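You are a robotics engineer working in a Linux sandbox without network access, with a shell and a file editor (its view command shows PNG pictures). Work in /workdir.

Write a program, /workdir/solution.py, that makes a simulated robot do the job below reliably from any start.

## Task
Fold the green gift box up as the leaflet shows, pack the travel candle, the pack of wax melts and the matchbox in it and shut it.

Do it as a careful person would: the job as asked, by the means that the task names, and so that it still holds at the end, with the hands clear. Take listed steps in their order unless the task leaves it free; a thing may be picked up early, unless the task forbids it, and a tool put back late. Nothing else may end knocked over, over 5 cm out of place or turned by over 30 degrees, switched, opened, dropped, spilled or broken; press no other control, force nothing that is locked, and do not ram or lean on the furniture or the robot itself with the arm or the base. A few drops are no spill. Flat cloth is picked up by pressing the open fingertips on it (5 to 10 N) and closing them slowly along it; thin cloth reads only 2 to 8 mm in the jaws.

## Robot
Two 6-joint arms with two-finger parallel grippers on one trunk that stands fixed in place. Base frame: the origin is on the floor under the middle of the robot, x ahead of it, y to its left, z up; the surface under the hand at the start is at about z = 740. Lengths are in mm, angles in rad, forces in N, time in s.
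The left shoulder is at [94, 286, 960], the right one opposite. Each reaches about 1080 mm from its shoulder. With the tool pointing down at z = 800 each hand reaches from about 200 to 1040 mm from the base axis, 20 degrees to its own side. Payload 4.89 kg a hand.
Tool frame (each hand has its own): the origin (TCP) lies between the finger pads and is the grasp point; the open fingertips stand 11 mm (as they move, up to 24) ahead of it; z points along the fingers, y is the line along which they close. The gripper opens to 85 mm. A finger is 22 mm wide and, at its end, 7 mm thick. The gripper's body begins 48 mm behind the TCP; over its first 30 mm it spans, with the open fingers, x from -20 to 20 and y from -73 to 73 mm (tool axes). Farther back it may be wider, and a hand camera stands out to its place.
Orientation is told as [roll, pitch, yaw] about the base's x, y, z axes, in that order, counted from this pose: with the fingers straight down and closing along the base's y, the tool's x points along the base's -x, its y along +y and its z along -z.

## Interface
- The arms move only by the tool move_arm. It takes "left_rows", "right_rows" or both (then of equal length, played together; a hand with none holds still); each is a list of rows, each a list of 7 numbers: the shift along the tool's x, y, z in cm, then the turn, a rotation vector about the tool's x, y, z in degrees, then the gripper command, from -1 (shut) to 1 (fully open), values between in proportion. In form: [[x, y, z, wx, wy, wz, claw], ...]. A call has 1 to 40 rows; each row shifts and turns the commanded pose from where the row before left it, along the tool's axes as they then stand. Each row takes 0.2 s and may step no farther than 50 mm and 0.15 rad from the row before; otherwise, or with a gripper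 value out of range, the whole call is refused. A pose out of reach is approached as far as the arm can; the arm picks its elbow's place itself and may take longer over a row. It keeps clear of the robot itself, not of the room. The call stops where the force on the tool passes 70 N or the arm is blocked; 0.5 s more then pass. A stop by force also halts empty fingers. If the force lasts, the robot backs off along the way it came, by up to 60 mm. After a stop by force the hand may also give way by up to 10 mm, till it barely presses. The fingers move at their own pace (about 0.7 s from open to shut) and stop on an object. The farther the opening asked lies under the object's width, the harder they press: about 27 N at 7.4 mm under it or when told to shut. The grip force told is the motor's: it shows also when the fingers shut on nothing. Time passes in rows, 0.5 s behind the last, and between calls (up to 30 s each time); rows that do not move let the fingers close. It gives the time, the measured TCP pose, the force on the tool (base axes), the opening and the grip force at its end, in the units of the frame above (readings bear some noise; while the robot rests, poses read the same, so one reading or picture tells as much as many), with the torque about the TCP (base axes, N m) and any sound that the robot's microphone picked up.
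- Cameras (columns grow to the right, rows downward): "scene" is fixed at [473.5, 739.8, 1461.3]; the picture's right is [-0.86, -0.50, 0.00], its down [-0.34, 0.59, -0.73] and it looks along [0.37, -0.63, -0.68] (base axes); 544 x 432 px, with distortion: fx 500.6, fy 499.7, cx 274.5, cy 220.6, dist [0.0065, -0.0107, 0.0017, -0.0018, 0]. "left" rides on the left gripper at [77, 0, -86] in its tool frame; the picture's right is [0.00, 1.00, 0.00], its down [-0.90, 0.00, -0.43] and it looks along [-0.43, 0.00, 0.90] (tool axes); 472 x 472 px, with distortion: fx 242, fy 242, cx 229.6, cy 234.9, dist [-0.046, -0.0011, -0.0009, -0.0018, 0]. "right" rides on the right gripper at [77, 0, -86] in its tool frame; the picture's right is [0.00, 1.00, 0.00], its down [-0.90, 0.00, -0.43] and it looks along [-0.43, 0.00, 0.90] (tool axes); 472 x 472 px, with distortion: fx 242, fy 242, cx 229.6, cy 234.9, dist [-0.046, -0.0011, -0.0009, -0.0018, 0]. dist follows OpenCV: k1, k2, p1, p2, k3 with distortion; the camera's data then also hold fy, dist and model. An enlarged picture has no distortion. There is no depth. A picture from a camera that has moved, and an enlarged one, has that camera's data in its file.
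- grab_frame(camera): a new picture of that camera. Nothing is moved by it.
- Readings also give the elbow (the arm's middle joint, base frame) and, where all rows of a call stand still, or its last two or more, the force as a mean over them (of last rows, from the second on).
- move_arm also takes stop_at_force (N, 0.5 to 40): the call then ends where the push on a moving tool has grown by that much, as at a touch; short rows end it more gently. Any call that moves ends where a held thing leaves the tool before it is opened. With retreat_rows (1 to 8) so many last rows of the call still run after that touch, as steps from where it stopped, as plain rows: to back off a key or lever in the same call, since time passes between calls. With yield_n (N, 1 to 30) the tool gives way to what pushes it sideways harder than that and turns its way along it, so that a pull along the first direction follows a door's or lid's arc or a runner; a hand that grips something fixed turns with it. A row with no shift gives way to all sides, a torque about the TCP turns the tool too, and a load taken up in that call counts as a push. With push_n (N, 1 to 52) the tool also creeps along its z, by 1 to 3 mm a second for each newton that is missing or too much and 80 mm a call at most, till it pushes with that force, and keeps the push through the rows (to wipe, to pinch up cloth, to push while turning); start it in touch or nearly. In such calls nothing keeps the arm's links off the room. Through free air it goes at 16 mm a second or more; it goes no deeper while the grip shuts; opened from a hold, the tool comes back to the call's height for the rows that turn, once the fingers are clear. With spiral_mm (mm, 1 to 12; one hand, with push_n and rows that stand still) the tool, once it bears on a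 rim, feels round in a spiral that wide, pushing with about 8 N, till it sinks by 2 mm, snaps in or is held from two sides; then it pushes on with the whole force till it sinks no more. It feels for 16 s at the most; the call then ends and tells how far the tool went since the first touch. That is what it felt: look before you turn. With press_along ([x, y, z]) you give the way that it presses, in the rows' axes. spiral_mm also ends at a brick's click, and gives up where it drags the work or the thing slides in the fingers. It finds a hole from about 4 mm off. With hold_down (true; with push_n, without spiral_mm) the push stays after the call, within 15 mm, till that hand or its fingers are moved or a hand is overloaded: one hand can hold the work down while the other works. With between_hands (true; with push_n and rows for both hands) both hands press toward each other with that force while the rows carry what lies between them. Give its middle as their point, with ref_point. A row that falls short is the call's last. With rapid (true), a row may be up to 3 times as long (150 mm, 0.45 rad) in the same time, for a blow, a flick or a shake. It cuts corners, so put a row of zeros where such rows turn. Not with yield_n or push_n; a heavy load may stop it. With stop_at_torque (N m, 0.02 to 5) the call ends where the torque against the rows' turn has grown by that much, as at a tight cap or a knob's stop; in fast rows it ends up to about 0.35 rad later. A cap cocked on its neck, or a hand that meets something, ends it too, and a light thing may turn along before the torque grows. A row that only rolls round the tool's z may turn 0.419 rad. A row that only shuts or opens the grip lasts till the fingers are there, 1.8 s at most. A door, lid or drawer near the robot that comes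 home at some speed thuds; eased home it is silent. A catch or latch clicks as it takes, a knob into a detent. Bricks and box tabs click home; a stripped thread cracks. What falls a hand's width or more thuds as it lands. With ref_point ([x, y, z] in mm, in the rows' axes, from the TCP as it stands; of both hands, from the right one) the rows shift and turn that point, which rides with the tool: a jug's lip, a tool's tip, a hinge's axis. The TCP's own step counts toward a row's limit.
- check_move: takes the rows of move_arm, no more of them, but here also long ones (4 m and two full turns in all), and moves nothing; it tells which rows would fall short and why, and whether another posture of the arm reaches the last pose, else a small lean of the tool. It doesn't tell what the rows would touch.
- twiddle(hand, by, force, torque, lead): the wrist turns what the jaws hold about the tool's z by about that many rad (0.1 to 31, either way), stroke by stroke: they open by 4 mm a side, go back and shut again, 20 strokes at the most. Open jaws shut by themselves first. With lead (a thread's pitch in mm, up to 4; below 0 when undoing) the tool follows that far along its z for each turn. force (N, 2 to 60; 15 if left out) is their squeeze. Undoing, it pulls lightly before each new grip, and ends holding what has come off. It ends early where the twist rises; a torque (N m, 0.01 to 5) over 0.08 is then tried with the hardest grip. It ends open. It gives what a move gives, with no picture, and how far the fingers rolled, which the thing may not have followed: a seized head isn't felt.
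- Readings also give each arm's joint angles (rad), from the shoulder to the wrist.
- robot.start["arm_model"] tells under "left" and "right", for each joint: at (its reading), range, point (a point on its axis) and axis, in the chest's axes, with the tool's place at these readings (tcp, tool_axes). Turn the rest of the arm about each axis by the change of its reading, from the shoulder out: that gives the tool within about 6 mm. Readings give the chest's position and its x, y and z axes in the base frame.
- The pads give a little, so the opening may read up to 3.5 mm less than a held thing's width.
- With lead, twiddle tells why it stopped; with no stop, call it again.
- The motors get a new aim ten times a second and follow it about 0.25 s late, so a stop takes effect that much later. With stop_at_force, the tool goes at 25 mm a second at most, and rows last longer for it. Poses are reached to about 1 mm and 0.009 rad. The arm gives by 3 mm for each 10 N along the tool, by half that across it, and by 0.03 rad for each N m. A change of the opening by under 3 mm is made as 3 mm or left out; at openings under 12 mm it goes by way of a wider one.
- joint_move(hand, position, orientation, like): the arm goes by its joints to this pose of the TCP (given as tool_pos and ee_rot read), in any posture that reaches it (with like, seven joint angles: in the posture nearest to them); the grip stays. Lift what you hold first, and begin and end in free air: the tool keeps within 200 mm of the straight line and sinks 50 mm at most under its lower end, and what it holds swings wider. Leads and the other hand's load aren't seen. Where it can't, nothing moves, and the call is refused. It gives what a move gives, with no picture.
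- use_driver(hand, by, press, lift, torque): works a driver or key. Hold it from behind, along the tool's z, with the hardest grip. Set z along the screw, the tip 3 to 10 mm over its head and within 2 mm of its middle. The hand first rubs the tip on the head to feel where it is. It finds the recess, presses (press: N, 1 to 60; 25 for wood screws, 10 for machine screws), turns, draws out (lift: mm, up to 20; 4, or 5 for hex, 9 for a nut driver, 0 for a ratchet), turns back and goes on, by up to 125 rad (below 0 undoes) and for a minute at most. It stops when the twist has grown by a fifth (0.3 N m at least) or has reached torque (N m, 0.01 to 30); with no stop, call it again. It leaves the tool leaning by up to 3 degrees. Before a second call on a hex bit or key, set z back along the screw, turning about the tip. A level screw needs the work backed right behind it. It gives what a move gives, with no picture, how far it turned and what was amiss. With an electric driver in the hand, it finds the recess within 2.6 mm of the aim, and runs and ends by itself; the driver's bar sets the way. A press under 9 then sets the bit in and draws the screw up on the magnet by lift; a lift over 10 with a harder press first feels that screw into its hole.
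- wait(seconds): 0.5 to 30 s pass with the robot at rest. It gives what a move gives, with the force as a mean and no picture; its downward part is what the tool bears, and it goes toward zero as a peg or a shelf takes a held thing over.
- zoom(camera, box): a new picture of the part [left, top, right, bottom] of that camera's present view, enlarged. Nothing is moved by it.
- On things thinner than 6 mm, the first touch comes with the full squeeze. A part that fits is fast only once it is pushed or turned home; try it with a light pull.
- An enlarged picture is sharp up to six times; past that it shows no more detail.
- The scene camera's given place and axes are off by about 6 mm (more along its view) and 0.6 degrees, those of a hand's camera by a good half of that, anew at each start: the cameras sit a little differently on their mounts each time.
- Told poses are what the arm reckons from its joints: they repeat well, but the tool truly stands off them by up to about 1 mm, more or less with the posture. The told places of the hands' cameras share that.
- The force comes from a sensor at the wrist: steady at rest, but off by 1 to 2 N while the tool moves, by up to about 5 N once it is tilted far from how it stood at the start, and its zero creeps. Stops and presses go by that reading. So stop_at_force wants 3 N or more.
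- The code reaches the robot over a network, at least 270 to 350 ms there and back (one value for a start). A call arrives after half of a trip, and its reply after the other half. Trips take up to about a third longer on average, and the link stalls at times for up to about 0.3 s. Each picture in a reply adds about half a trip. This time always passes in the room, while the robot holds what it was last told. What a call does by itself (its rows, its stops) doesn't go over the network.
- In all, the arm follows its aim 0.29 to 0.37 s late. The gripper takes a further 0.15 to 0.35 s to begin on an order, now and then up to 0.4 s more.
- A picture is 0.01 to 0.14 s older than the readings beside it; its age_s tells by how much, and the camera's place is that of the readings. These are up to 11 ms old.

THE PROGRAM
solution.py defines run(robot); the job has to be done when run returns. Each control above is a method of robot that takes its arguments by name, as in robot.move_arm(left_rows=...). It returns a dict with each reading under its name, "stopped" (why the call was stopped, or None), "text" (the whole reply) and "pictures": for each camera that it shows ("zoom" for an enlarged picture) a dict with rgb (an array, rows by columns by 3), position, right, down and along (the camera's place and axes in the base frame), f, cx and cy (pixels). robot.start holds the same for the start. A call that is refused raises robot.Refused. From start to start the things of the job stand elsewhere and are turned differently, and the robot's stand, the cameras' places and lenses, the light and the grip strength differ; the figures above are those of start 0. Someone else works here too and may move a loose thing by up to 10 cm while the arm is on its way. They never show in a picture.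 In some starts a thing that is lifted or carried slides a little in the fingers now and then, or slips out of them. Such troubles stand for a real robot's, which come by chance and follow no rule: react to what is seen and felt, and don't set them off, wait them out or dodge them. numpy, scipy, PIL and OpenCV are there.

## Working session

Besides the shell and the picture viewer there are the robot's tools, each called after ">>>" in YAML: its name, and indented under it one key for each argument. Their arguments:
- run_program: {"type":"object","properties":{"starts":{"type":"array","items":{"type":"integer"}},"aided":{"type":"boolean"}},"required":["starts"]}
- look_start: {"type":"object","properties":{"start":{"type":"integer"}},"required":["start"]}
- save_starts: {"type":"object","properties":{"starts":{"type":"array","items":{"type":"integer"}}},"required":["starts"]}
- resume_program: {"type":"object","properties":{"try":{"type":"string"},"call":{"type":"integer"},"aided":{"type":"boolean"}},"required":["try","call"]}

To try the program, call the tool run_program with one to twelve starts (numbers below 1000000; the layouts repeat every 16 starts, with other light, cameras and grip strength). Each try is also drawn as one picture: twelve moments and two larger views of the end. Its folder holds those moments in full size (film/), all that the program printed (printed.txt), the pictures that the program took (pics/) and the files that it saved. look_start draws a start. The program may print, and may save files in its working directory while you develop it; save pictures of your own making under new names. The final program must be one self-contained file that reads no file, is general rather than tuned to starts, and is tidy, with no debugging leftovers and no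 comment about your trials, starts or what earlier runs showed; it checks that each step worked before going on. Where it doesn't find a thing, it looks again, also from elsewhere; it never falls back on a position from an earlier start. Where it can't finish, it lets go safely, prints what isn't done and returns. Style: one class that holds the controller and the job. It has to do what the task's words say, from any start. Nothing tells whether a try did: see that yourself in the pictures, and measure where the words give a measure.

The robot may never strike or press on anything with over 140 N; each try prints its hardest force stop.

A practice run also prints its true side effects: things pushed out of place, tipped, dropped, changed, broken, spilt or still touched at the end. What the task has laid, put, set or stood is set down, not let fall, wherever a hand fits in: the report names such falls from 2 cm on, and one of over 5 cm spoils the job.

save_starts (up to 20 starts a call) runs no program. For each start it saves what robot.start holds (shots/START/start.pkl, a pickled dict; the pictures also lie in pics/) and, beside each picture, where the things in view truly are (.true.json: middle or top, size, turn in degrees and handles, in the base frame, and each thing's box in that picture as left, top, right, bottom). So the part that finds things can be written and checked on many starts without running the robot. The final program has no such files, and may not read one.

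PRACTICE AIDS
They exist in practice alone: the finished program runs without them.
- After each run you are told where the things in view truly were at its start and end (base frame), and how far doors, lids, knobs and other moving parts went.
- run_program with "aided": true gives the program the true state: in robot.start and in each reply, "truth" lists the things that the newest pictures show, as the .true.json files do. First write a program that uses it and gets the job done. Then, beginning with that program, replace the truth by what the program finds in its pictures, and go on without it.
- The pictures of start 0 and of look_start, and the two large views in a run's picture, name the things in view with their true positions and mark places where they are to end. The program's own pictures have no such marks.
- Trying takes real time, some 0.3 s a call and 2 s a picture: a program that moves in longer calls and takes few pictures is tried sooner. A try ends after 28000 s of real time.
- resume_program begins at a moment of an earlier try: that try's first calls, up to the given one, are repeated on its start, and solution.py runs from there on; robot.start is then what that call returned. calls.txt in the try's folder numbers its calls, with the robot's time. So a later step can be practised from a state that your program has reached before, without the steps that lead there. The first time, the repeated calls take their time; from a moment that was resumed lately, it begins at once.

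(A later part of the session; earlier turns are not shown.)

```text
truly, parts that move: green gift box front wall turns from 90 (shut) to 0 (open) degrees: 0 at the start, -15.4 to 141.8 on the way, 89.3 at the end; green gift box left front ear turns from 90 (shut) to 0 (open) degrees: -0 at the start, -4.6 to 155.3 on the way, 89.5 at the end; green gift box right front ear turns from 90 (shut) to 0 (open) degrees: -0 at the start, -1.3 to 155.1 on the way, 89.7 at the end; green gift box left outer wall turns from 90 (shut) to 0 (open) degrees: -0 at the start, -0.4 to 90.5 on the way, 89.6 at the end; green gift box left wall top turns from 90 (shut) to 0 (open) degrees: 0 at the start, 0 to 102.5 on the way, 89.2 at the end; green gift box left inner wall turns from 90 (shut) to 0 (open) degrees: 0 at the start, 0 to 105.6 on the way, 90.9 at the end; green gift box right outer wall turns from 90 (shut) to 0 (open) degrees: -0 at the start, -0.4 to 90.4 on the way, 89.6 at the end; green gift box right wall top turns from 90 (shut) to 0 (open) degrees: 0 at the start, 0 to 101.2 on the way, 89.2 at the end
The box is folded, packed and shut.

start 627: the program ran to its end; ended at 1001 s after 349 calls; force stops 0; side effects: none; picture: runs/072_start627/film.png
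truly, at the start (base frame, mm): green gift box middle [780.0, 157.0, 741.0], turned 42.0 degrees; travel candle middle [991.0, 484.0, 753.0], turned -35.0 degrees; green gift box inside top [777.0, 160.0, 742.0], turned 42.0 degrees; pack of wax melts middle [1047.0, -182.0, 749.0], turned 122.0 degrees; matchbox middle [910.0, -184.0, 748.0], turned 138.0 degrees; green gift box tuck flap middle [617.0, 340.0, 741.0], turned to -0.0 degrees (shut 90.0, open 0.0); green gift box left lid wing middle [590.0, 212.0, 741.0], turned to -0.0 degrees (shut 90.0, open 0.0); green gift box lid middle [670.0, 281.0, 741.0], turned to -0.0 degrees (shut 90.0, open 0.0); green gift box left back ear middle [642.0, 144.0, 741.0], turned to 0.0 degrees (shut 90.0, open 0.0); green gift box back wall middle [724.0, 219.0, 741.0], turned to -0.0 degrees (shut 90.0, open 0.0); green gift box right lid wing middle [747.0, 351.0, 741.0], turned to 0.0 degrees (shut 90.0, open 0.0); green gift box left outer wall middle [689.0, 76.0, 741.0], turned to -0.0 degrees (shut 90.0, open 0.0); green gift box left wall top middle [665.0, 55.0, 741.0], turned to -0.0 degrees (shut 90.0, open 0.0); green gift box left inner wall middle [641.0, 34.0, 741.0], turned to 0.0 degrees (shut 90.0, open 0.0); green gift box right back ear middle [809.0, 292.0, 741.0], turned to 0.0 degrees (shut 90.0, open 0.0); green gift box right outer wall middle [870.0, 237.0, 741.0], turned to -0.0 degrees (shut 90.0, open 0.0)
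truly, at the end (base frame, mm): green gift box middle [744.0, 155.0, 741.0], turned -92.0 degrees; travel candle middle [756.0, 109.0, 755.0], turned -71.0 degrees; green gift box inside top [748.0, 155.0, 742.0], turned -92.0 degrees; matchbox middle [727.0, 158.0, 750.0], turned 177.0 degrees; green gift box left wall top middle [746.0, 244.0, 801.0], turned to 88.9 degrees (shut 90.0, open 0.0); green gift box left lid wing middle [746.0, 237.0, 777.0], turned to 91.2 degrees (shut 90.0, open 0.0); green gift box left back ear middle [776.0, 243.0, 769.0], turned to 89.5 degrees (shut 90.0, open 0.0); green gift box left outer wall middle [746.0, 246.0, 771.0], turned to 89.6 degrees (shut 90.0, open 0.0); green gift box left inner wall middle [746.0, 241.0, 772.0], turned to 91.2 degrees (shut 90.0, open 0.0); green gift box left front ear middle [716.0, 245.0, 770.0], turned to 89.5 degrees (shut 90.0, open 0.0); green gift box lid middle [744.0, 155.0, 799.0], turned to 91.0 degrees (shut 90.0, open 0.0); green gift box back wall middle [797.0, 154.0, 771.0], turned to 91.1 degrees (shut 90.0, open 0.0); green gift box right wall top middle [741.0, 67.0, 801.0], turned to 88.9 degrees (shut 90.0, open 0.0); green gift box tuck flap middle [692.0, 157.0, 770.0], turned to 88.6 degrees (shut 90.0, open 0.0); green gift box front wall middle [690.0, 157.0, 771.0], turned to 89.3 degrees (shut 90.0, open 0.0); green gift box right front ear middle [711.0, 68.0, 770.0], turned to 89.7 degrees (shut 90.0, open 0.0)
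truly, parts that move: green gift box tuck flap turns from 90 (shut) to 0 (open) degrees: -0 at the start, -0.1 to 119.1 on the way, 88.6 at the end; green gift box left lid wing turns from 90 (shut) to 0 (open) degrees: -0 at the start, -0 to 154.7 on the way, 91.2 at the end; green gift box lid turns from 90 (shut) to 0 (open) degrees: -0 at the start, -16.6 to 91 on the way, 91 at the end; green gift box left back ear turns from 90 (shut) to 0 (open) degrees: 0 at the start, -0.7 to 161 on the way, 89.5 at the end; green gift box back wall turns from 90 (shut) to 0 (open) degrees: -0 at the start, -0.7 to 138.3 on the way, 91.1 at the end; green gift box right lid wing turns from 90 (shut) to 0 (open) degrees: 0 at the start, 0 to 155.5 on the way, 92.2 at the end; green gift box left outer wall turns from 90 (shut) to 0 (open) degrees: -0 at the start, -0.2 to 90.5 on the way, 89.6 at the end; green gift box left wall top turns from 90 (shut) to 0 (open) degrees: -0 at the start, -0 to 102.3 on the way, 88.9 at the end
The box is folded, packed and shut.

start 628: the program ran to its end; ended at 983 s after 337 calls; force stops 0; side effects: none; picture: runs/072_start628/film.png
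truly, at the start (base frame, mm): green gift box middle [759.0, 210.0, 741.0], turned -83.0 degrees; travel candle middle [677.0, 501.0, 753.0], turned 105.0 degrees; green gift box inside top [763.0, 210.0, 742.0], turned -83.0 degrees; pack of wax melts middle [948.0, -70.0, 749.0], turned 45.0 degrees; matchbox middle [711.0, -110.0, 748.0], turned 26.0 degrees; green gift box left inner wall middle [736.0, 393.0, 741.0], turned to 0.0 degrees (shut 90.0, open 0.0); green gift box left wall top middle [740.0, 362.0, 741.0], turned to 0.0 degrees (shut 90.0, open 0.0); green gift box left front ear middle [664.0, 311.0, 741.0], turned to -0.0 degrees (shut 90.0, open 0.0); green gift box left outer wall middle [744.0, 330.0, 741.0], turned to -0.0 degrees (shut 90.0, open 0.0); green gift box left back ear middle [826.0, 331.0, 741.0], turned to 0.0 degrees (shut 90.0, open 0.0); green gift box front wall middle [676.0, 200.0, 741.0], turned to 0.0 degrees (shut 90.0, open 0.0); green gift box back wall middle [842.0, 220.0, 741.0], turned to -0.0 degrees (shut 90.0, open 0.0); green gift box left lid wing middle [912.0, 334.0, 741.0], turned to 0.0 degrees (shut 90.0, open 0.0); green gift box right front ear middle [691.0, 89.0, 741.0], turned to -0.0 degrees (shut 90.0, open 0.0); green gift box right inner wall middle [781.0, 26.0, 741.0], turned to 0.0 degrees (shut 90.0, open 0.0); green gift box lid middle [923.0, 230.0, 741.0], turned to -0.0 degrees (shut 90.0, open 0.0)
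truly, at the end (base frame, mm): green gift box middle [690.0, 219.0, 741.0], turned -90.0 degrees; travel candle middle [704.0, 172.0, 755.0], turned 71.0 degrees; green gift box inside top [694.0, 219.0, 742.0], turned -90.0 degrees; pack of wax melts middle [696.0, 270.0, 751.0], turned -1.0 degrees; matchbox middle [675.0, 222.0, 750.0], turned 0.0 degrees; green gift box left wall top middle [691.0, 308.0, 801.0], turned to 89.4 degrees (shut 90.0, open 0.0); green gift box left lid wing middle [690.0, 301.0, 777.0], turned to 92.5 degrees (shut 90.0, open 0.0); green gift box left back ear middle [720.0, 308.0, 769.0], turned to 89.5 degrees (shut 90.0, open 0.0); green gift box left outer wall middle [691.0, 310.0, 771.0], turned to 89.6 degrees (shut 90.0, open 0.0); green gift box left inner wall middle [691.0, 306.0, 772.0], turned to 90.5 degrees (shut 90.0, open 0.0); green gift box left front ear middle [660.0, 308.0, 770.0], turned to 89.5 degrees (shut 90.0, open 0.0); green gift box lid middle [690.0, 219.0, 799.0], turned to 91.0 degrees (shut 90.0, open 0.0); green gift box back wall middle [743.0, 219.0, 771.0], turned to 91.1 degrees (shut 90.0, open 0.0); green gift box right wall top middle [689.0, 131.0, 801.0], turned to 89.0 degrees (shut 90.0, open 0.0); green gift box tuck flap middle [638.0, 220.0, 770.0], turned to 88.6 degrees (shut 90.0, open 0.0); green gift box front wall middle [636.0, 220.0, 771.0], turned to 89.3 degrees (shut 90.0, open 0.0)
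truly, parts that move: green gift box left inner wall turns from 90 (shut) to 0 (open) degrees: 0 at the start, 0 to 106.3 on the way, 90.5 at the end; green gift box left wall top turns from 90 (shut) to 0 (open) degrees: 0 at the start, 0 to 97.6 on the way, 89.4 at the end; green gift box left front ear turns from 90 (shut) to 0 (open) degrees: -0 at the start, -1.3 to 155.5 on the way, 89.5 at the end; green gift box left outer wall turns from 90 (shut) to 0 (open) degrees: -0 at the start, -0.6 to 90.6 on the way, 89.6 at the end; green gift box left back ear turns from 90 (shut) to 0 (open) degrees: 0 at the start, 0 to 160.3 on the way, 89.5 at the end; green gift box front wall turns from 90 (shut) to 0 (open) degrees: 0 at the start, -15.9 to 141.5 on the way, 89.3 at the end; green gift box back wall turns from 90 (shut) to 0 (open) degrees: -0 at the start, -1.3 to 137.8 on the way, 91.1 at the end; green gift box left lid wing turns from 90 (shut) to 0 (open) degrees: 0 at the start, 0 to 157 on the way, 92.5 at the end
The box is folded, packed and shut.

start 629: the program ran to its end; ended at 932 s after 314 calls; force stops 0; side effects: none; picture: runs/072_start629/film.png
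truly, at the start (base frame, mm): green gift box middle [749.0, 281.0, 741.0], turned -94.0 degrees; travel candle middle [907.0, 508.0, 753.0], turned 93.0 degrees; green gift box inside top [753.0, 280.0, 742.0], turned -94.0 degrees; pack of wax melts middle [716.0, -69.0, 749.0], turned -159.0 degrees; matchbox middle [705.0, -183.0, 748.0], turned 72.0 degrees; green gift box left front ear middle [675.0, 398.0, 741.0], turned to -0.0 degrees (shut 90.0, open 0.0); green gift box front wall middle [666.0, 286.0, 741.0], turned to 0.0 degrees (shut 90.0, open 0.0); green gift box left outer wall middle [757.0, 401.0, 741.0], turned to -0.0 degrees (shut 90.0, open 0.0); green gift box left wall top middle [759.0, 434.0, 741.0], turned to 0.0 degrees (shut 90.0, open 0.0); green gift box left inner wall middle [761.0, 465.0, 741.0], turned to 0.0 degrees (shut 90.0, open 0.0); green gift box right front ear middle [660.0, 175.0, 741.0], turned to -0.0 degrees (shut 90.0, open 0.0); green gift box right inner wall middle [736.0, 96.0, 741.0], turned to 0.0 degrees (shut 90.0, open 0.0); green gift box right wall top middle [739.0, 128.0, 741.0], turned to 0.0 degrees (shut 90.0, open 0.0); green gift box left back ear middle [838.0, 387.0, 741.0], turned to 0.0 degrees (shut 90.0, open 0.0); green gift box right outer wall middle [741.0, 160.0, 741.0], turned to -0.0 degrees (shut 90.0, open 0.0); green gift box back wall middle [832.0, 275.0, 741.0], turned to -0.0 degrees (shut 90.0, open 0.0)
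truly, at the end (base frame, mm): green gift box middle [696.0, 221.0, 741.0], turned -90.0 degrees; travel candle middle [712.0, 176.0, 755.0], turned 90.0 degrees; green gift box inside top [700.0, 221.0, 742.0], turned -90.0 degrees; pack of wax melts middle [701.0, 273.0, 751.0], turned 177.0 degrees; green gift box left wall top middle [695.0, 310.0, 801.0], turned to 88.7 degrees (shut 90.0, open 0.0); green gift box left lid wing middle [695.0, 303.0, 777.0], turned to 90.9 degrees (shut 90.0, open 0.0); green gift box left back ear middle [724.0, 310.0, 769.0], turned to 89.5 degrees (shut 90.0, open 0.0); green gift box left outer wall middle [695.0, 312.0, 771.0], turned to 89.6 degrees (shut 90.0, open 0.0); green gift box left inner wall middle [695.0, 307.0, 772.0], turned to 91.4 degrees (shut 90.0, open 0.0); green gift box left front ear middle [665.0, 309.0, 770.0], turned to 89.5 degrees (shut 90.0, open 0.0); green gift box lid middle [696.0, 221.0, 799.0], turned to 91.0 degrees (shut 90.0, open 0.0); green gift box back wall middle [749.0, 221.0, 771.0], turned to 91.1 degrees (shut 90.0, open 0.0); green gift box tuck flap middle [644.0, 221.0, 770.0], turned to 88.6 degrees (shut 90.0, open 0.0); green gift box front wall middle [642.0, 221.0, 771.0], turned to 89.3 degrees (shut 90.0, open 0.0); green gift box right wall top middle [696.0, 132.0, 801.0], turned to 89.1 degrees (shut 90.0, open 0.0); green gift box right outer wall middle [696.0, 130.0, 771.0], turned to 89.6 degrees (shut 90.0, open 0.0)
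truly, parts that move: green gift box left front ear turns from 90 (shut) to 0 (open) degrees: -0 at the start, -1.3 to 156.6 on the way, 89.5 at the end; green gift box front wall turns from 90 (shut) to 0 (open) degrees: 0 at the start, -16.6 to 141 on the way, 89.3 at the end; green gift box left outer wall turns from 90 (shut) to 0 (open) degrees: -0 at the start, -0.7 to 90.6 on the way, 89.6 at the end; green gift box left wall top turns from 90 (shut) to 0 (open) degrees: 0 at the start, 0 to 98.8 on the way, 88.7 at the end; green gift box left inner wall turns from 90 (shut) to 0 (open) degrees: 0 at the start, 0 to 96.7 on the way, 91.4 at the end; green gift box right front ear turns from 90 (shut) to 0 (open) degrees: -0 at the start, -3.8 to 154.7 on the way, 89.8 at the end; green gift box right inner wall turns from 90 (shut) to 0 (open) degrees: 0 at the start, 0 to 103.6 on the way, 91.2 at the end; green gift box right wall top turns from 90 (shut) to 0 (open) degrees: 0 at the start, 0 to 102.2 on the way, 89.1 at the end
The box is folded, packed and shut.

start 630: the program ran to its end; ended at 883 s after 343 calls; force stops 0; side effects: none; picture: runs/072_start630/film.png
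truly, at the start (base frame, mm): green gift box middle [744.0, 217.0, 741.0], turned -105.0 degrees; travel candle middle [986.0, 442.0, 753.0], turned -69.0 degrees; green gift box inside top [748.0, 216.0, 742.0], turned -105.0 degrees; pack of wax melts middle [1007.0, -22.0, 749.0], turned 54.0 degrees; matchbox middle [962.0, -208.0, 748.0], turned 145.0 degrees; green gift box left front ear middle [693.0, 346.0, 741.0], turned to -0.0 degrees (shut 90.0, open 0.0); green gift box left wall top middle [783.0, 365.0, 741.0], turned to 0.0 degrees (shut 90.0, open 0.0); green gift box left inner wall middle [791.0, 396.0, 741.0], turned to 0.0 degrees (shut 90.0, open 0.0); green gift box left outer wall middle [775.0, 334.0, 741.0], turned to -0.0 degrees (shut 90.0, open 0.0); green gift box front wall middle [664.0, 238.0, 741.0], turned to 0.0 degrees (shut 90.0, open 0.0); green gift box right inner wall middle [698.0, 38.0, 741.0], turned to 0.0 degrees (shut 90.0, open 0.0); green gift box left back ear middle [852.0, 305.0, 741.0], turned to 0.0 degrees (shut 90.0, open 0.0); green gift box right wall top middle [706.0, 69.0, 741.0], turned to 0.0 degrees (shut 90.0, open 0.0); green gift box right outer wall middle [714.0, 100.0, 741.0], turned to -0.0 degrees (shut 90.0, open 0.0); green gift box right front ear middle [637.0, 129.0, 741.0], turned to -0.0 degrees (shut 90.0, open 0.0); green gift box back wall middle [825.0, 196.0, 741.0], turned to -0.0 degrees (shut 90.0, open 0.0)
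truly, at the end (base frame, mm): green gift box middle [747.0, 116.0, 741.0], turned -91.0 degrees; travel candle middle [762.0, 68.0, 755.0], turned -105.0 degrees; green gift box inside top [751.0, 116.0, 742.0], turned -91.0 degrees; pack of wax melts middle [760.0, -241.0, 749.0], turned 55.0 degrees; matchbox middle [962.0, -208.0, 748.0], turned 145.0 degrees; green gift box tuck flap middle [805.0, 115.0, 933.0], turned to 0.7 degrees (shut 90.0, open 0.0); green gift box right lid wing middle [800.0, 10.0, 855.0], turned to 0.4 degrees (shut 90.0, open 0.0); green gift box left lid wing middle [805.0, 220.0, 855.0], turned to 0.2 degrees (shut 90.0, open 0.0); green gift box lid middle [803.0, 115.0, 853.0], turned to -1.2 degrees (shut 90.0, open 0.0); green gift box right wall top middle [745.0, 27.0, 801.0], turned to 89.1 degrees (shut 90.0, open 0.0); green gift box right outer wall middle [745.0, 25.0, 771.0], turned to 89.5 degrees (shut 90.0, open 0.0); green gift box right back ear middle [775.0, 27.0, 770.0], turned to 89.5 degrees (shut 90.0, open 0.0); green gift box left wall top middle [749.0, 205.0, 801.0], turned to 89.1 degrees (shut 90.0, open 0.0); green gift box right inner wall middle [745.0, 30.0, 772.0], turned to 90.2 degrees (shut 90.0, open 0.0); green gift box right front ear middle [715.0, 28.0, 770.0], turned to 89.5 degrees (shut 90.0, open 0.0); green gift box left front ear middle [719.0, 205.0, 770.0], turned to 89.6 degrees (shut 90.0, open 0.0)
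truly, parts that move: green gift box left front ear turns from 90 (shut) to 0 (open) degrees: -0 at the start, -3.7 to 155.8 on the way, 89.6 at the end; green gift box left wall top turns from 90 (shut) to 0 (open) degrees: 0 at the start, 0 to 102.5 on the way, 89.1 at the end; green gift box left inner wall turns from 90 (shut) to 0 (open) degrees: 0 at the start, 0 to 95.9 on the way, 90.2 at the end; green gift box left outer wall turns from 90 (shut) to 0 (open) degrees: -0 at the start, -0 to 90.5 on the way, 89.6 at the end; green gift box front wall turns from 90 (shut) to 0 (open) degrees: 0 at the start, -16.3 to 140.9 on the way, 89.4 at the end; green gift box right inner wall turns from 90 (shut) to 0 (open) degrees: 0 at the start, 0 to 105 on the way, 90.2 at the end; green gift box left back ear turns from 90 (shut) to 0 (open) degrees: 0 at the start, -0.2 to 162.6 on the way, 89.7 at the end; green gift box right wall top turns from 90 (shut) to 0 (open) degrees: 0 at the start, 0 to 101.1 on the way, 89.1 at the end
Stopped, as the pack of wax melts does not get into the box. Not done: pack the things; fold the lid's wings; fold the tuck flap; shut the lid.

start 631: the program ran to its end; ended at 925 s after 326 calls; force stops 0; side effects: none; picture: runs/072_start631/film.png
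truly, at the start (base frame, mm): green gift box middle [780.0, 54.0, 741.0], turned -71.0 degrees; travel candle middle [743.0, 371.0, 753.0], turned 78.0 degrees; green gift box inside top [784.0, 56.0, 742.0], turned -71.0 degrees; pack of wax melts middle [989.0, -210.0, 749.0], turned -33.0 degrees; matchbox middle [722.0, -204.0, 748.0], turned -7.0 degrees; green gift box left front ear middle [667.0, 135.0, 741.0], turned to -0.0 degrees (shut 90.0, open 0.0); green gift box left inner wall middle [721.0, 230.0, 741.0], turned to 0.0 degrees (shut 90.0, open 0.0); green gift box left wall top middle [731.0, 200.0, 741.0], turned to 0.0 degrees (shut 90.0, open 0.0); green gift box left outer wall middle [741.0, 169.0, 741.0], turned to -0.0 degrees (shut 90.0, open 0.0); green gift box front wall middle [701.0, 28.0, 741.0], turned to 0.0 degrees (shut 90.0, open 0.0); green gift box left back ear middle [822.0, 186.0, 741.0], turned to 0.0 degrees (shut 90.0, open 0.0); green gift box right front ear middle [738.0, -78.0, 741.0], turned to -0.0 degrees (shut 90.0, open 0.0); green gift box back wall middle [859.0, 81.0, 741.0], turned to -0.0 degrees (shut 90.0, open 0.0); green gift box left lid wing middle [905.0, 207.0, 741.0], turned to 0.0 degrees (shut 90.0, open 0.0); green gift box right outer wall middle [818.0, -60.0, 741.0], turned to -0.0 degrees (shut 90.0, open 0.0); green gift box right wall top middle [828.0, -91.0, 741.0], turned to 0.0 degrees (shut 90.0, open 0.0)
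truly, at the end (base frame, mm): green gift box middle [698.0, 61.0, 741.0], turned -90.0 degrees; travel candle middle [711.0, 14.0, 755.0], turned -50.0 degrees; green gift box inside top [702.0, 61.0, 742.0], turned -90.0 degrees; pack of wax melts middle [704.0, 110.0, 751.0], turned 1.0 degrees; matchbox middle [683.0, 66.0, 750.0], turned -1.0 degrees; green gift box left wall top middle [699.0, 150.0, 801.0], turned to 88.4 degrees (shut 90.0, open 0.0); green gift box left lid wing middle [698.0, 143.0, 777.0], turned to 90.9 degrees (shut 90.0, open 0.0); green gift box left back ear middle [728.0, 150.0, 769.0], turned to 89.5 degrees (shut 90.0, open 0.0); green gift box left outer wall middle [699.0, 152.0, 771.0], turned to 89.6 degrees (shut 90.0, open 0.0); green gift box left inner wall middle [699.0, 147.0, 772.0], turned to 91.6 degrees (shut 90.0, open 0.0); green gift box left front ear middle [669.0, 150.0, 770.0], turned to 89.5 degrees (shut 90.0, open 0.0); green gift box lid middle [698.0, 61.0, 799.0], turned to 91.0 degrees (shut 90.0, open 0.0); green gift box back wall middle [751.0, 61.0, 771.0], turned to 91.1 degrees (shut 90.0, open 0.0); green gift box tuck flap middle [647.0, 61.0, 770.0], turned to 88.6 degrees (shut 90.0, open 0.0); green gift box front wall middle [645.0, 61.0, 771.0], turned to 89.3 degrees (shut 90.0, open 0.0); green gift box right wall top middle [698.0, -28.0, 801.0], turned to 90.1 degrees (shut 90.0, open 0.0)
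truly, parts that move: green gift box left front ear turns from 90 (shut) to 0 (open) degrees: -0 at the start, -1.3 to 155.2 on the way, 89.5 at the end; green gift box left inner wall turns from 90 (shut) to 0 (open) degrees: 0 at the start, 0 to 105.7 on the way, 91.6 at the end; green gift box left wall top turns from 90 (shut) to 0 (open) degrees: 0 at the start, 0 to 100.9 on the way, 88.4 at the end; green gift box left outer wall turns from 90 (shut) to 0 (open) degrees: -0 at the start, -0.5 to 90.5 on the way, 89.6 at the end; green gift box front wall turns from 90 (shut) to 0 (open) degrees: 0 at the start, -15.2 to 141.7 on the way, 89.3 at the end; green gift box left back ear turns from 90 (shut) to 0 (open) degrees: 0 at the start, 0 to 159.1 on the way, 89.5 at the end; green gift box right front ear turns from 90 (shut) to 0 (open) degrees: -0 at the start, -4.6 to 155.6 on the way, 89.6 at the end; green gift box back wall turns from 90 (shut) to 0 (open) degrees: -0 at the start, -1.9 to 137.2 on the way, 91.1 at the end
The box is folded, packed and shut.

start 632: the program ran to its end; ended at 950 s after 326 calls; force stops 0; side effects: none; picture: runs/072_start632/film.png
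truly, at the start (base frame, mm): green gift box middle [754.0, 198.0, 741.0], turned -150.0 degrees; travel candle middle [1022.0, 209.0, 753.0], turned -24.0 degrees; green gift box inside top [756.0, 195.0, 742.0], turned -150.0 degrees; pack of wax melts middle [800.0, -167.0, 749.0], turned -13.0 degrees; matchbox middle [623.0, -9.0, 748.0], turned 17.0 degrees; green gift box front wall middle [712.0, 270.0, 741.0], turned to 0.0 degrees (shut 90.0, open 0.0); green gift box left front ear middle [809.0, 325.0, 741.0], turned to -0.0 degrees (shut 90.0, open 0.0); green gift box right front ear middle [616.0, 213.0, 741.0], turned to -0.0 degrees (shut 90.0, open 0.0); green gift box right lid wing middle [747.0, 1.0, 741.0], turned to 0.0 degrees (shut 90.0, open 0.0); green gift box left outer wall middle [858.0, 259.0, 741.0], turned to -0.0 degrees (shut 90.0, open 0.0); green gift box left wall top middle [886.0, 275.0, 741.0], turned to 0.0 degrees (shut 90.0, open 0.0); green gift box right back ear middle [698.0, 71.0, 741.0], turned to 0.0 degrees (shut 90.0, open 0.0); green gift box right outer wall middle [649.0, 138.0, 741.0], turned to -0.0 degrees (shut 90.0, open 0.0); green gift box left inner wall middle [914.0, 291.0, 741.0], turned to 0.0 degrees (shut 90.0, open 0.0); green gift box right wall top middle [621.0, 121.0, 741.0], turned to 0.0 degrees (shut 90.0, open 0.0); green gift box right inner wall middle [594.0, 105.0, 741.0], turned to 0.0 degrees (shut 90.0, open 0.0)
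truly, at the end (base frame, mm): green gift box middle [687.0, 133.0, 741.0], turned -106.0 degrees; travel candle middle [691.0, 83.0, 755.0], turned -43.0 degrees; green gift box inside top [691.0, 132.0, 742.0], turned -106.0 degrees; green gift box left wall top middle [711.0, 219.0, 801.0], turned to 88.8 degrees (shut 90.0, open 0.0); green gift box left lid wing middle [709.0, 212.0, 777.0], turned to 92.1 degrees (shut 90.0, open 0.0); green gift box left outer wall middle [712.0, 221.0, 771.0], turned to 89.6 degrees (shut 90.0, open 0.0); green gift box left inner wall middle [711.0, 216.0, 772.0], turned to 91.3 degrees (shut 90.0, open 0.0); green gift box left front ear middle [682.0, 227.0, 770.0], turned to 89.5 degrees (shut 90.0, open 0.0); green gift box lid middle [687.0, 133.0, 799.0], turned to 91.0 degrees (shut 90.0, open 0.0); green gift box back wall middle [738.0, 119.0, 771.0], turned to 91.1 degrees (shut 90.0, open 0.0); green gift box tuck flap middle [637.0, 147.0, 770.0], turned to 88.6 degrees (shut 90.0, open 0.0); green gift box front wall middle [635.0, 148.0, 771.0], turned to 89.3 degrees (shut 90.0, open 0.0); green gift box right wall top middle [663.0, 48.0, 801.0], turned to 88.8 degrees (shut 90.0, open 0.0); green gift box right front ear middle [634.0, 56.0, 770.0], turned to 89.6 degrees (shut 90.0, open 0.0); green gift box right outer wall middle [662.0, 46.0, 771.0], turned to 89.6 degrees (shut 90.0, open 0.0); green gift box right lid wing middle [665.0, 55.0, 777.0], turned to 92.2 degrees (shut 90.0, open 0.0)
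truly, parts that move: green gift box front wall turns from 90 (shut) to 0 (open) degrees: 0 at the start, -16.4 to 141.4 on the way, 89.3 at the end; green gift box left front ear turns from 90 (shut) to 0 (open) degrees: -0 at the start, -1.3 to 154.9 on the way, 89.5 at the end; green gift box right front ear turns from 90 (shut) to 0 (open) degrees: -0 at the start, -4.2 to 156.7 on the way, 89.6 at the end; green gift box right lid wing turns from 90 (shut) to 0 (open) degrees: 0 at the start, -0.1 to 156.7 on the way, 92.2 at the end; green gift box left outer wall turns from 90 (shut) to 0 (open) degrees: -0 at the start, -0.1 to 90.5 on the way, 89.6 at the end; green gift box left wall top turns from 90 (shut) to 0 (open) degrees: 0 at the start, 0 to 98.4 on the way, 88.8 at the end; green gift box right back ear turns from 90 (shut) to 0 (open) degrees: 0 at the start, -0.2 to 163 on the way, 89.6 at the end; green gift box right outer wall turns from 90 (shut) to 0 (open) degrees: -0 at the start, -0.4 to 90.5 on the way, 89.6 at the end
The box is folded, packed and shut.

start 637: the program ran to its end; ended at 996 s after 352 calls; force stops 0; side effects: none; picture: runs/072_start637/film.png
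truly, at the start (base frame, mm): green gift box middle [639.0, -489.0, 741.0], turned -83.0 degrees; travel candle middle [901.0, -233.0, 753.0], turned 76.0 degrees; green gift box inside top [643.0, -489.0, 742.0], turned -83.0 degrees; pack of wax melts middle [407.0, -792.0, 749.0], turned -95.0 degrees; matchbox middle [459.0, -533.0, 748.0], turned 36.0 degrees; green gift box front wall middle [556.0, -499.0, 741.0], turned to 0.0 degrees (shut 90.0, open 0.0); green gift box right front ear middle [570.0, -610.0, 741.0], turned to -0.0 degrees (shut 90.0, open 0.0); green gift box left front ear middle [544.0, -388.0, 741.0], turned to -0.0 degrees (shut 90.0, open 0.0); green gift box right outer wall middle [653.0, -610.0, 741.0], turned to -0.0 degrees (shut 90.0, open 0.0); green gift box right wall top middle [657.0, -642.0, 741.0], turned to 0.0 degrees (shut 90.0, open 0.0); green gift box left outer wall middle [625.0, -369.0, 741.0], turned to -0.0 degrees (shut 90.0, open 0.0); green gift box right inner wall middle [660.0, -673.0, 741.0], turned to 0.0 degrees (shut 90.0, open 0.0); green gift box left wall top middle [621.0, -337.0, 741.0], turned to 0.0 degrees (shut 90.0, open 0.0); green gift box back wall middle [722.0, -480.0, 741.0], turned to -0.0 degrees (shut 90.0, open 0.0); green gift box right back ear middle [733.0, -591.0, 741.0], turned to 0.0 degrees (shut 90.0, open 0.0); green gift box left inner wall middle [617.0, -306.0, 741.0], turned to 0.0 degrees (shut 90.0, open 0.0)
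truly, at the end (base frame, mm): green gift box middle [588.0, -366.0, 741.0], turned -102.0 degrees; travel candle middle [594.0, -415.0, 755.0], turned 152.0 degrees; green gift box inside top [592.0, -367.0, 742.0], turned -102.0 degrees; green gift box right wall top middle [570.0, -453.0, 801.0], turned to 89.1 degrees (shut 90.0, open 0.0); green gift box right lid wing middle [572.0, -446.0, 777.0], turned to 93.0 degrees (shut 90.0, open 0.0); green gift box right outer wall middle [570.0, -455.0, 771.0], turned to 89.6 degrees (shut 90.0, open 0.0); green gift box right inner wall middle [571.0, -451.0, 772.0], turned to 91.0 degrees (shut 90.0, open 0.0); green gift box lid middle [588.0, -366.0, 799.0], turned to 91.0 degrees (shut 90.0, open 0.0); green gift box back wall middle [640.0, -377.0, 771.0], turned to 91.1 degrees (shut 90.0, open 0.0); green gift box left wall top middle [606.0, -279.0, 801.0], turned to 89.1 degrees (shut 90.0, open 0.0); green gift box left outer wall middle [606.0, -277.0, 771.0], turned to 89.6 degrees (shut 90.0, open 0.0); green gift box left lid wing middle [604.0, -285.0, 777.0], turned to 90.7 degrees (shut 90.0, open 0.0); green gift box left inner wall middle [606.0, -281.0, 772.0], turned to 91.2 degrees (shut 90.0, open 0.0); green gift box tuck flap middle [537.0, -356.0, 770.0], turned to 88.5 degrees (shut 90.0, open 0.0); green gift box front wall middle [535.0, -355.0, 771.0], turned to 89.3 degrees (shut 90.0, open 0.0); green gift box left back ear middle [635.0, -285.0, 769.0], turned to 89.9 degrees (shut 90.0, open 0.0)
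truly, parts that move: green gift box front wall turns from 90 (shut) to 0 (open) degrees: 0 at the start, -15.8 to 141 on the way, 89.3 at the end; green gift box right front ear turns from 90 (shut) to 0 (open) degrees: -0 at the start, -3.8 to 155.4 on the way, 89.5 at the end; green gift box left front ear turns from 90 (shut) to 0 (open) degrees: -0 at the start, -1.3 to 154.6 on the way, 89.9 at the end; green gift box right outer wall turns from 90 (shut) to 0 (open) degrees: -0 at the start, -0.5 to 90.5 on the way, 89.6 at the end; green gift box right wall top turns from 90 (shut) to 0 (open) degrees: 0 at the start, 0 to 101.8 on the way, 89.1 at the end; green gift box left outer wall turns from 90 (shut) to 0 (open) degrees: -0 at the start, -0 to 90.6 on the way, 89.6 at the end; green gift box right inner wall turns from 90 (shut) to 0 (open) degrees: 0 at the start, 0 to 106.9 on the way, 91 at the end; green gift box left wall top turns from 90 (shut) to 0 (open) degrees: 0 at the start, 0 to 94.6 on the way, 89.1 at the end
The box is folded, packed and shut.

start 638: the program ran to its end; ended at 965 s after 350 calls; force stops 0; side effects: none; picture: runs/072_start638/film.png
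truly, at the start (base frame, mm): green gift box middle [760.0, -353.0, 741.0], turned -86.0 degrees; travel candle middle [986.0, -86.0, 753.0], turned -27.0 degrees; green gift box inside top [764.0, -353.0, 742.0], turned -86.0 degrees; pack of wax melts middle [638.0, -646.0, 749.0], turned -127.0 degrees; matchbox middle [565.0, -361.0, 748.0], turned 120.0 degrees; green gift box right front ear middle [686.0, -470.0, 741.0], turned to -0.0 degrees (shut 90.0, open 0.0); green gift box right inner wall middle [773.0, -538.0, 741.0], turned to 0.0 degrees (shut 90.0, open 0.0); green gift box right wall top middle [770.0, -506.0, 741.0], turned to 0.0 degrees (shut 90.0, open 0.0); green gift box front wall middle [677.0, -359.0, 741.0], turned to 0.0 degrees (shut 90.0, open 0.0); green gift box right outer wall middle [768.0, -474.0, 741.0], turned to -0.0 degrees (shut 90.0, open 0.0); green gift box left inner wall middle [747.0, -168.0, 741.0], turned to 0.0 degrees (shut 90.0, open 0.0); green gift box left front ear middle [670.0, -247.0, 741.0], turned to -0.0 degrees (shut 90.0, open 0.0); green gift box left wall top middle [749.0, -200.0, 741.0], turned to 0.0 degrees (shut 90.0, open 0.0); green gift box left outer wall middle [751.0, -232.0, 741.0], turned to -0.0 degrees (shut 90.0, open 0.0); green gift box right back ear middle [849.0, -459.0, 741.0], turned to 0.0 degrees (shut 90.0, open 0.0); leaflet middle [944.0, -643.0, 873.0], turned -140.0 degrees
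truly, at the end (base frame, mm): green gift box middle [557.0, -407.0, 741.0], turned -101.0 degrees; travel candle middle [562.0, -455.0, 755.0], turned -79.0 degrees; green gift box inside top [561.0, -408.0, 742.0], turned -101.0 degrees; matchbox middle [546.0, -399.0, 750.0], turned 169.0 degrees; green gift box right wall top middle [541.0, -494.0, 801.0], turned to 87.9 degrees (shut 90.0, open 0.0); green gift box right back ear middle [570.0, -500.0, 769.0], turned to 89.5 degrees (shut 90.0, open 0.0); green gift box right lid wing middle [542.0, -488.0, 777.0], turned to 90.5 degrees (shut 90.0, open 0.0); green gift box right outer wall middle [540.0, -496.0, 771.0], turned to 89.6 degrees (shut 90.0, open 0.0); green gift box right inner wall middle [541.0, -492.0, 772.0], turned to 92.1 degrees (shut 90.0, open 0.0); green gift box right front ear middle [511.0, -488.0, 770.0], turned to 89.5 degrees (shut 90.0, open 0.0); green gift box lid middle [558.0, -407.0, 799.0], turned to 91.1 degrees (shut 90.0, open 0.0); green gift box back wall middle [609.0, -417.0, 771.0], turned to 91.0 degrees (shut 90.0, open 0.0); green gift box left wall top middle [574.0, -320.0, 801.0], turned to 89.3 degrees (shut 90.0, open 0.0); green gift box tuck flap middle [507.0, -397.0, 770.0], turned to 88.5 degrees (shut 90.0, open 0.0); green gift box front wall middle [505.0, -397.0, 771.0], turned to 89.4 degrees (shut 90.0, open 0.0); green gift box left outer wall middle [575.0, -318.0, 771.0], turned to 89.6 degrees (shut 90.0, open 0.0)
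truly, parts that move: green gift box right front ear turns from 90 (shut) to 0 (open) degrees: -0 at the start, -4.5 to 155.8 on the way, 89.5 at the end; green gift box right inner wall turns from 90 (shut) to 0 (open) degrees: 0 at the start, 0 to 94.8 on the way, 92.1 at the end; green gift box right wall top turns from 90 (shut) to 0 (open) degrees: 0 at the start, 0 to 102.6 on the way, 87.9 at the end; green gift box front wall turns from 90 (shut) to 0 (open) degrees: 0 at the start, -16.6 to 141.7 on the way, 89.4 at the end; green gift box right outer wall turns from 90 (shut) to 0 (open) degrees: -0 at the start, -0.2 to 90.5 on the way, 89.6 at the end; green gift box left inner wall turns from 90 (shut) to 0 (open) degrees: 0 at the start, 0 to 105.6 on the way, 91.1 at the end; green gift box left front ear turns from 90 (shut) to 0 (open) degrees: -0 at the start, -1.3 to 155.3 on the way, 89.7 at the end; green gift box left wall top turns from 90 (shut) to 0 (open) degrees: 0 at the start, 0 to 103.2 on the way, 89.3 at the end
The box is folded, packed and shut.

start 639: the program ran to its end; ended at 979 s after 331 calls; force stops 0; side effects: none; picture: runs/072_start639/film.png
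truly, at the start (base frame, mm): green gift box middle [755.0, 193.0, 741.0], turned -33.0 degrees; travel candle middle [685.0, 551.0, 753.0], turned 175.0 degrees; green gift box inside top [758.0, 196.0, 742.0], turned -33.0 degrees; pack of wax melts middle [877.0, -54.0, 749.0], turned -110.0 degrees; matchbox middle [779.0, -209.0, 748.0], turned -56.0 degrees; green gift box left back ear middle [706.0, 322.0, 741.0], turned to 0.0 degrees (shut 90.0, open 0.0); green gift box left inner wall middle [600.0, 293.0, 741.0], turned to -0.0 degrees (shut 90.0, open 0.0); green gift box left wall top middle [626.0, 276.0, 741.0], turned to -0.0 degrees (shut 90.0, open 0.0); green gift box left outer wall middle [654.0, 258.0, 741.0], turned to -0.0 degrees (shut 90.0, open 0.0); green gift box left lid wing middle [757.0, 390.0, 741.0], turned to 0.0 degrees (shut 90.0, open 0.0); green gift box left front ear middle [617.0, 184.0, 741.0], turned to -0.0 degrees (shut 90.0, open 0.0); green gift box back wall middle [801.0, 263.0, 741.0], turned to -0.0 degrees (shut 90.0, open 0.0); green gift box lid middle [845.0, 332.0, 741.0], turned to -0.0 degrees (shut 90.0, open 0.0); green gift box front wall middle [711.0, 123.0, 741.0], turned to 0.0 degrees (shut 90.0, open 0.0); green gift box tuck flap middle [888.0, 399.0, 741.0], turned to -0.0 degrees (shut 90.0, open 0.0); green gift box right back ear middle [894.0, 201.0, 741.0], turned to 0.0 degrees (shut 90.0, open 0.0)
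truly, at the end (base frame, mm): green gift box middle [702.0, 158.0, 741.0], turned -96.0 degrees; travel candle middle [712.0, 109.0, 755.0], turned 128.0 degrees; green gift box inside top [706.0, 158.0, 742.0], turned -96.0 degrees; pack of wax melts middle [716.0, 208.0, 751.0], turned 168.0 degrees; green gift box left wall top middle [712.0, 247.0, 801.0], turned to 89.4 degrees (shut 90.0, open 0.0); green gift box left lid wing middle [711.0, 241.0, 777.0], turned to 89.9 degrees (shut 90.0, open 0.0); green gift box left back ear middle [741.0, 243.0, 769.0], turned to 89.5 degrees (shut 90.0, open 0.0); green gift box left outer wall middle [712.0, 249.0, 771.0], turned to 89.6 degrees (shut 90.0, open 0.0); green gift box left inner wall middle [711.0, 244.0, 772.0], turned to 90.5 degrees (shut 90.0, open 0.0); green gift box left front ear middle [681.0, 250.0, 770.0], turned to 89.5 degrees (shut 90.0, open 0.0); green gift box lid middle [702.0, 158.0, 799.0], turned to 90.9 degrees (shut 90.0, open 0.0); green gift box right wall top middle [692.0, 70.0, 801.0], turned to 89.7 degrees (shut 90.0, open 0.0); green gift box back wall middle [754.0, 153.0, 771.0], turned to 91.2 degrees (shut 90.0, open 0.0); green gift box right front ear middle [662.0, 74.0, 770.0], turned to 89.5 degrees (shut 90.0, open 0.0); green gift box right outer wall middle [692.0, 68.0, 771.0], turned to 89.6 degrees (shut 90.0, open 0.0); green gift box right lid wing middle [692.0, 77.0, 777.0], turned to 91.4 degrees (shut 90.0, open 0.0)
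truly, parts that move: green gift box left back ear turns from 90 (shut) to 0 (open) degrees: 0 at the start, 0 to 160.9 on the way, 89.5 at the end; green gift box left inner wall turns from 90 (shut) to 0 (open) degrees: -0 at the start, -0 to 105 on the way, 90.5 at the end; green gift box left wall top turns from 90 (shut) to 0 (open) degrees: -0 at the start, -0 to 100.7 on the way, 89.4 at the end; green gift box left outer wall turns from 90 (shut) to 0 (open) degrees: -0 at the start, -1.4 to 90.6 on the way, 89.6 at the end; green gift box left lid wing turns from 90 (shut) to 0 (open) degrees: 0 at the start, 0 to 152.6 on the way, 89.9 at the end; green gift box left front ear turns from 90 (shut) to 0 (open) degrees: -0 at the start, -1.3 to 156.8 on the way, 89.5 at the end; green gift box back wall turns from 90 (shut) to 0 (open) degrees: -0 at the start, -1.7 to 137 on the way, 91.2 at the end; green gift box lid turns from 90 (shut) to 0 (open) degrees: -0 at the start, -34 to 91 on the way, 90.9 at the end
The box is folded, packed and shut.
```

```bash
cd /workdir; cp solution.py good_072.py; tail -125 runs/072_start630/calls.txt | awk '{printf "%s:%s:%s ", $1,$2,substr($4,1,4)}'; echo; ls runs/072_start630/pics/*.png | xargs -n1 basename | tail -45 | tr '\n' ' '
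```

```text
219:642.5:move 220:645.9:move 221:646.3:zoom 222:646.9:zoom 223:653.5:move 224:653.8:zoom 225:655.8:move 226:658.0:move 227:660.0:move 228:661.5:move 229:664.3:move 230:666.9:move 231:669.5:move 232:670.7:move 233:672.8:move 234:674.2:move 235:676.3:move 236:676.6:zoom 237:678.8:move 238:681.0:move 239:682.9:move 240:684.5:move 241:687.7:move 242:690.3:move 243:692.9:move 244:694.9:move 245:696.4:move 246:698.3:move 247:698.6:zoom 248:700.7:move 249:702.9:move 250:704.8:move 251:706.4:move 252:709.3:move 253:711.9:move 254:714.6:move 255:715.8:move 256:718.0:move 257:719.4:move 258:721.0:move 259:721.4:zoom 260:723.6:move 261:725.8:move 262:727.8:move 263:729.3:move 264:732.2:move 265:734.8:move 266:737.6:move 267:738.8:move 268:740.8:move 269:742.2:move 270:743.9:move 271:744.2:zoom 272:746.5:move 273:748.6:move 274:750.6:move 275:752.2:move 276:755.0:move 277:757.6:move 278:760.2:move 279:761.4:move 280:763.4:move 281:764.8:move 282:766.4:move 283:766.8:zoom 284:768.9:move 285:771.0:move 286:773.0:move 287:774.6:move 288:777.5:move 289:780.1:move 290:783.0:move 291:784.2:move 292:786.2:move 293:787.5:move 294:789.2:move 295:789.6:zoom 296:791.6:move 297:793.8:move 298:795.8:move 299:797.4:move 300:800.3:move 301:802.9:move 302:805.7:move 303:806.9:move 304:808.9:move 305:810.2:move 306:811.9:move 307:812.3:zoom 308:814.3:move 309:816.5:move 310:818.6:move 311:820.2:move 312:823.2:move 313:825.8:move 314:828.7:move 315:829.9:move 316:832.1:move 317:833.5:move 318:835.2:move 319:835.5:zoom 320:837.5:move 321:839.7:move 322:841.9:move 323:843.4:move 324:846.4:move 325:848.9:move 326:851.5:move 327:852.7:move 328:854.8:move 329:856.2:move 330:858.0:move 331:858.4:zoom 332:860.4:move 333:862.6:move 334:864.7:move 335:866.3:move 336:869.2:move 337:871.8:move 338:874.7:move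 339:875.9:move 340:877.9:move 341:879.3:move 342:880.9:move 343:882.5:move 
033_zoom.png 034_zoom.png 043_zoom.png 044_zoom.png 047_zoom.png 049_zoom.png 052_zoom.png 056_zoom.png 058_zoom.png 062_zoom.png 063_zoom.png 070_zoom.png 071_zoom.png 083_zoom.png 084_zoom.png 104_zoom.png 107_zoom.png 108_zoom.png 132_zoom.png 133_zoom.png 153_zoom.png 154_zoom.png 161_zoom.png 162_zoom.png 172_zoom.png 173_zoom.png 204_zoom.png 205_zoom.png 231_zoom.png 232_zoom.png 243_zoom.png 244_zoom.png 247_zoom.png 263_zoom.png 264_zoom.png 266_zoom.png 278_zoom.png 290_zoom.png 303_zoom.png 315_zoom.png 328_zoom.png 340_zoom.png 353_zoom.png 365_zoom.png 378_zoom.png 
```

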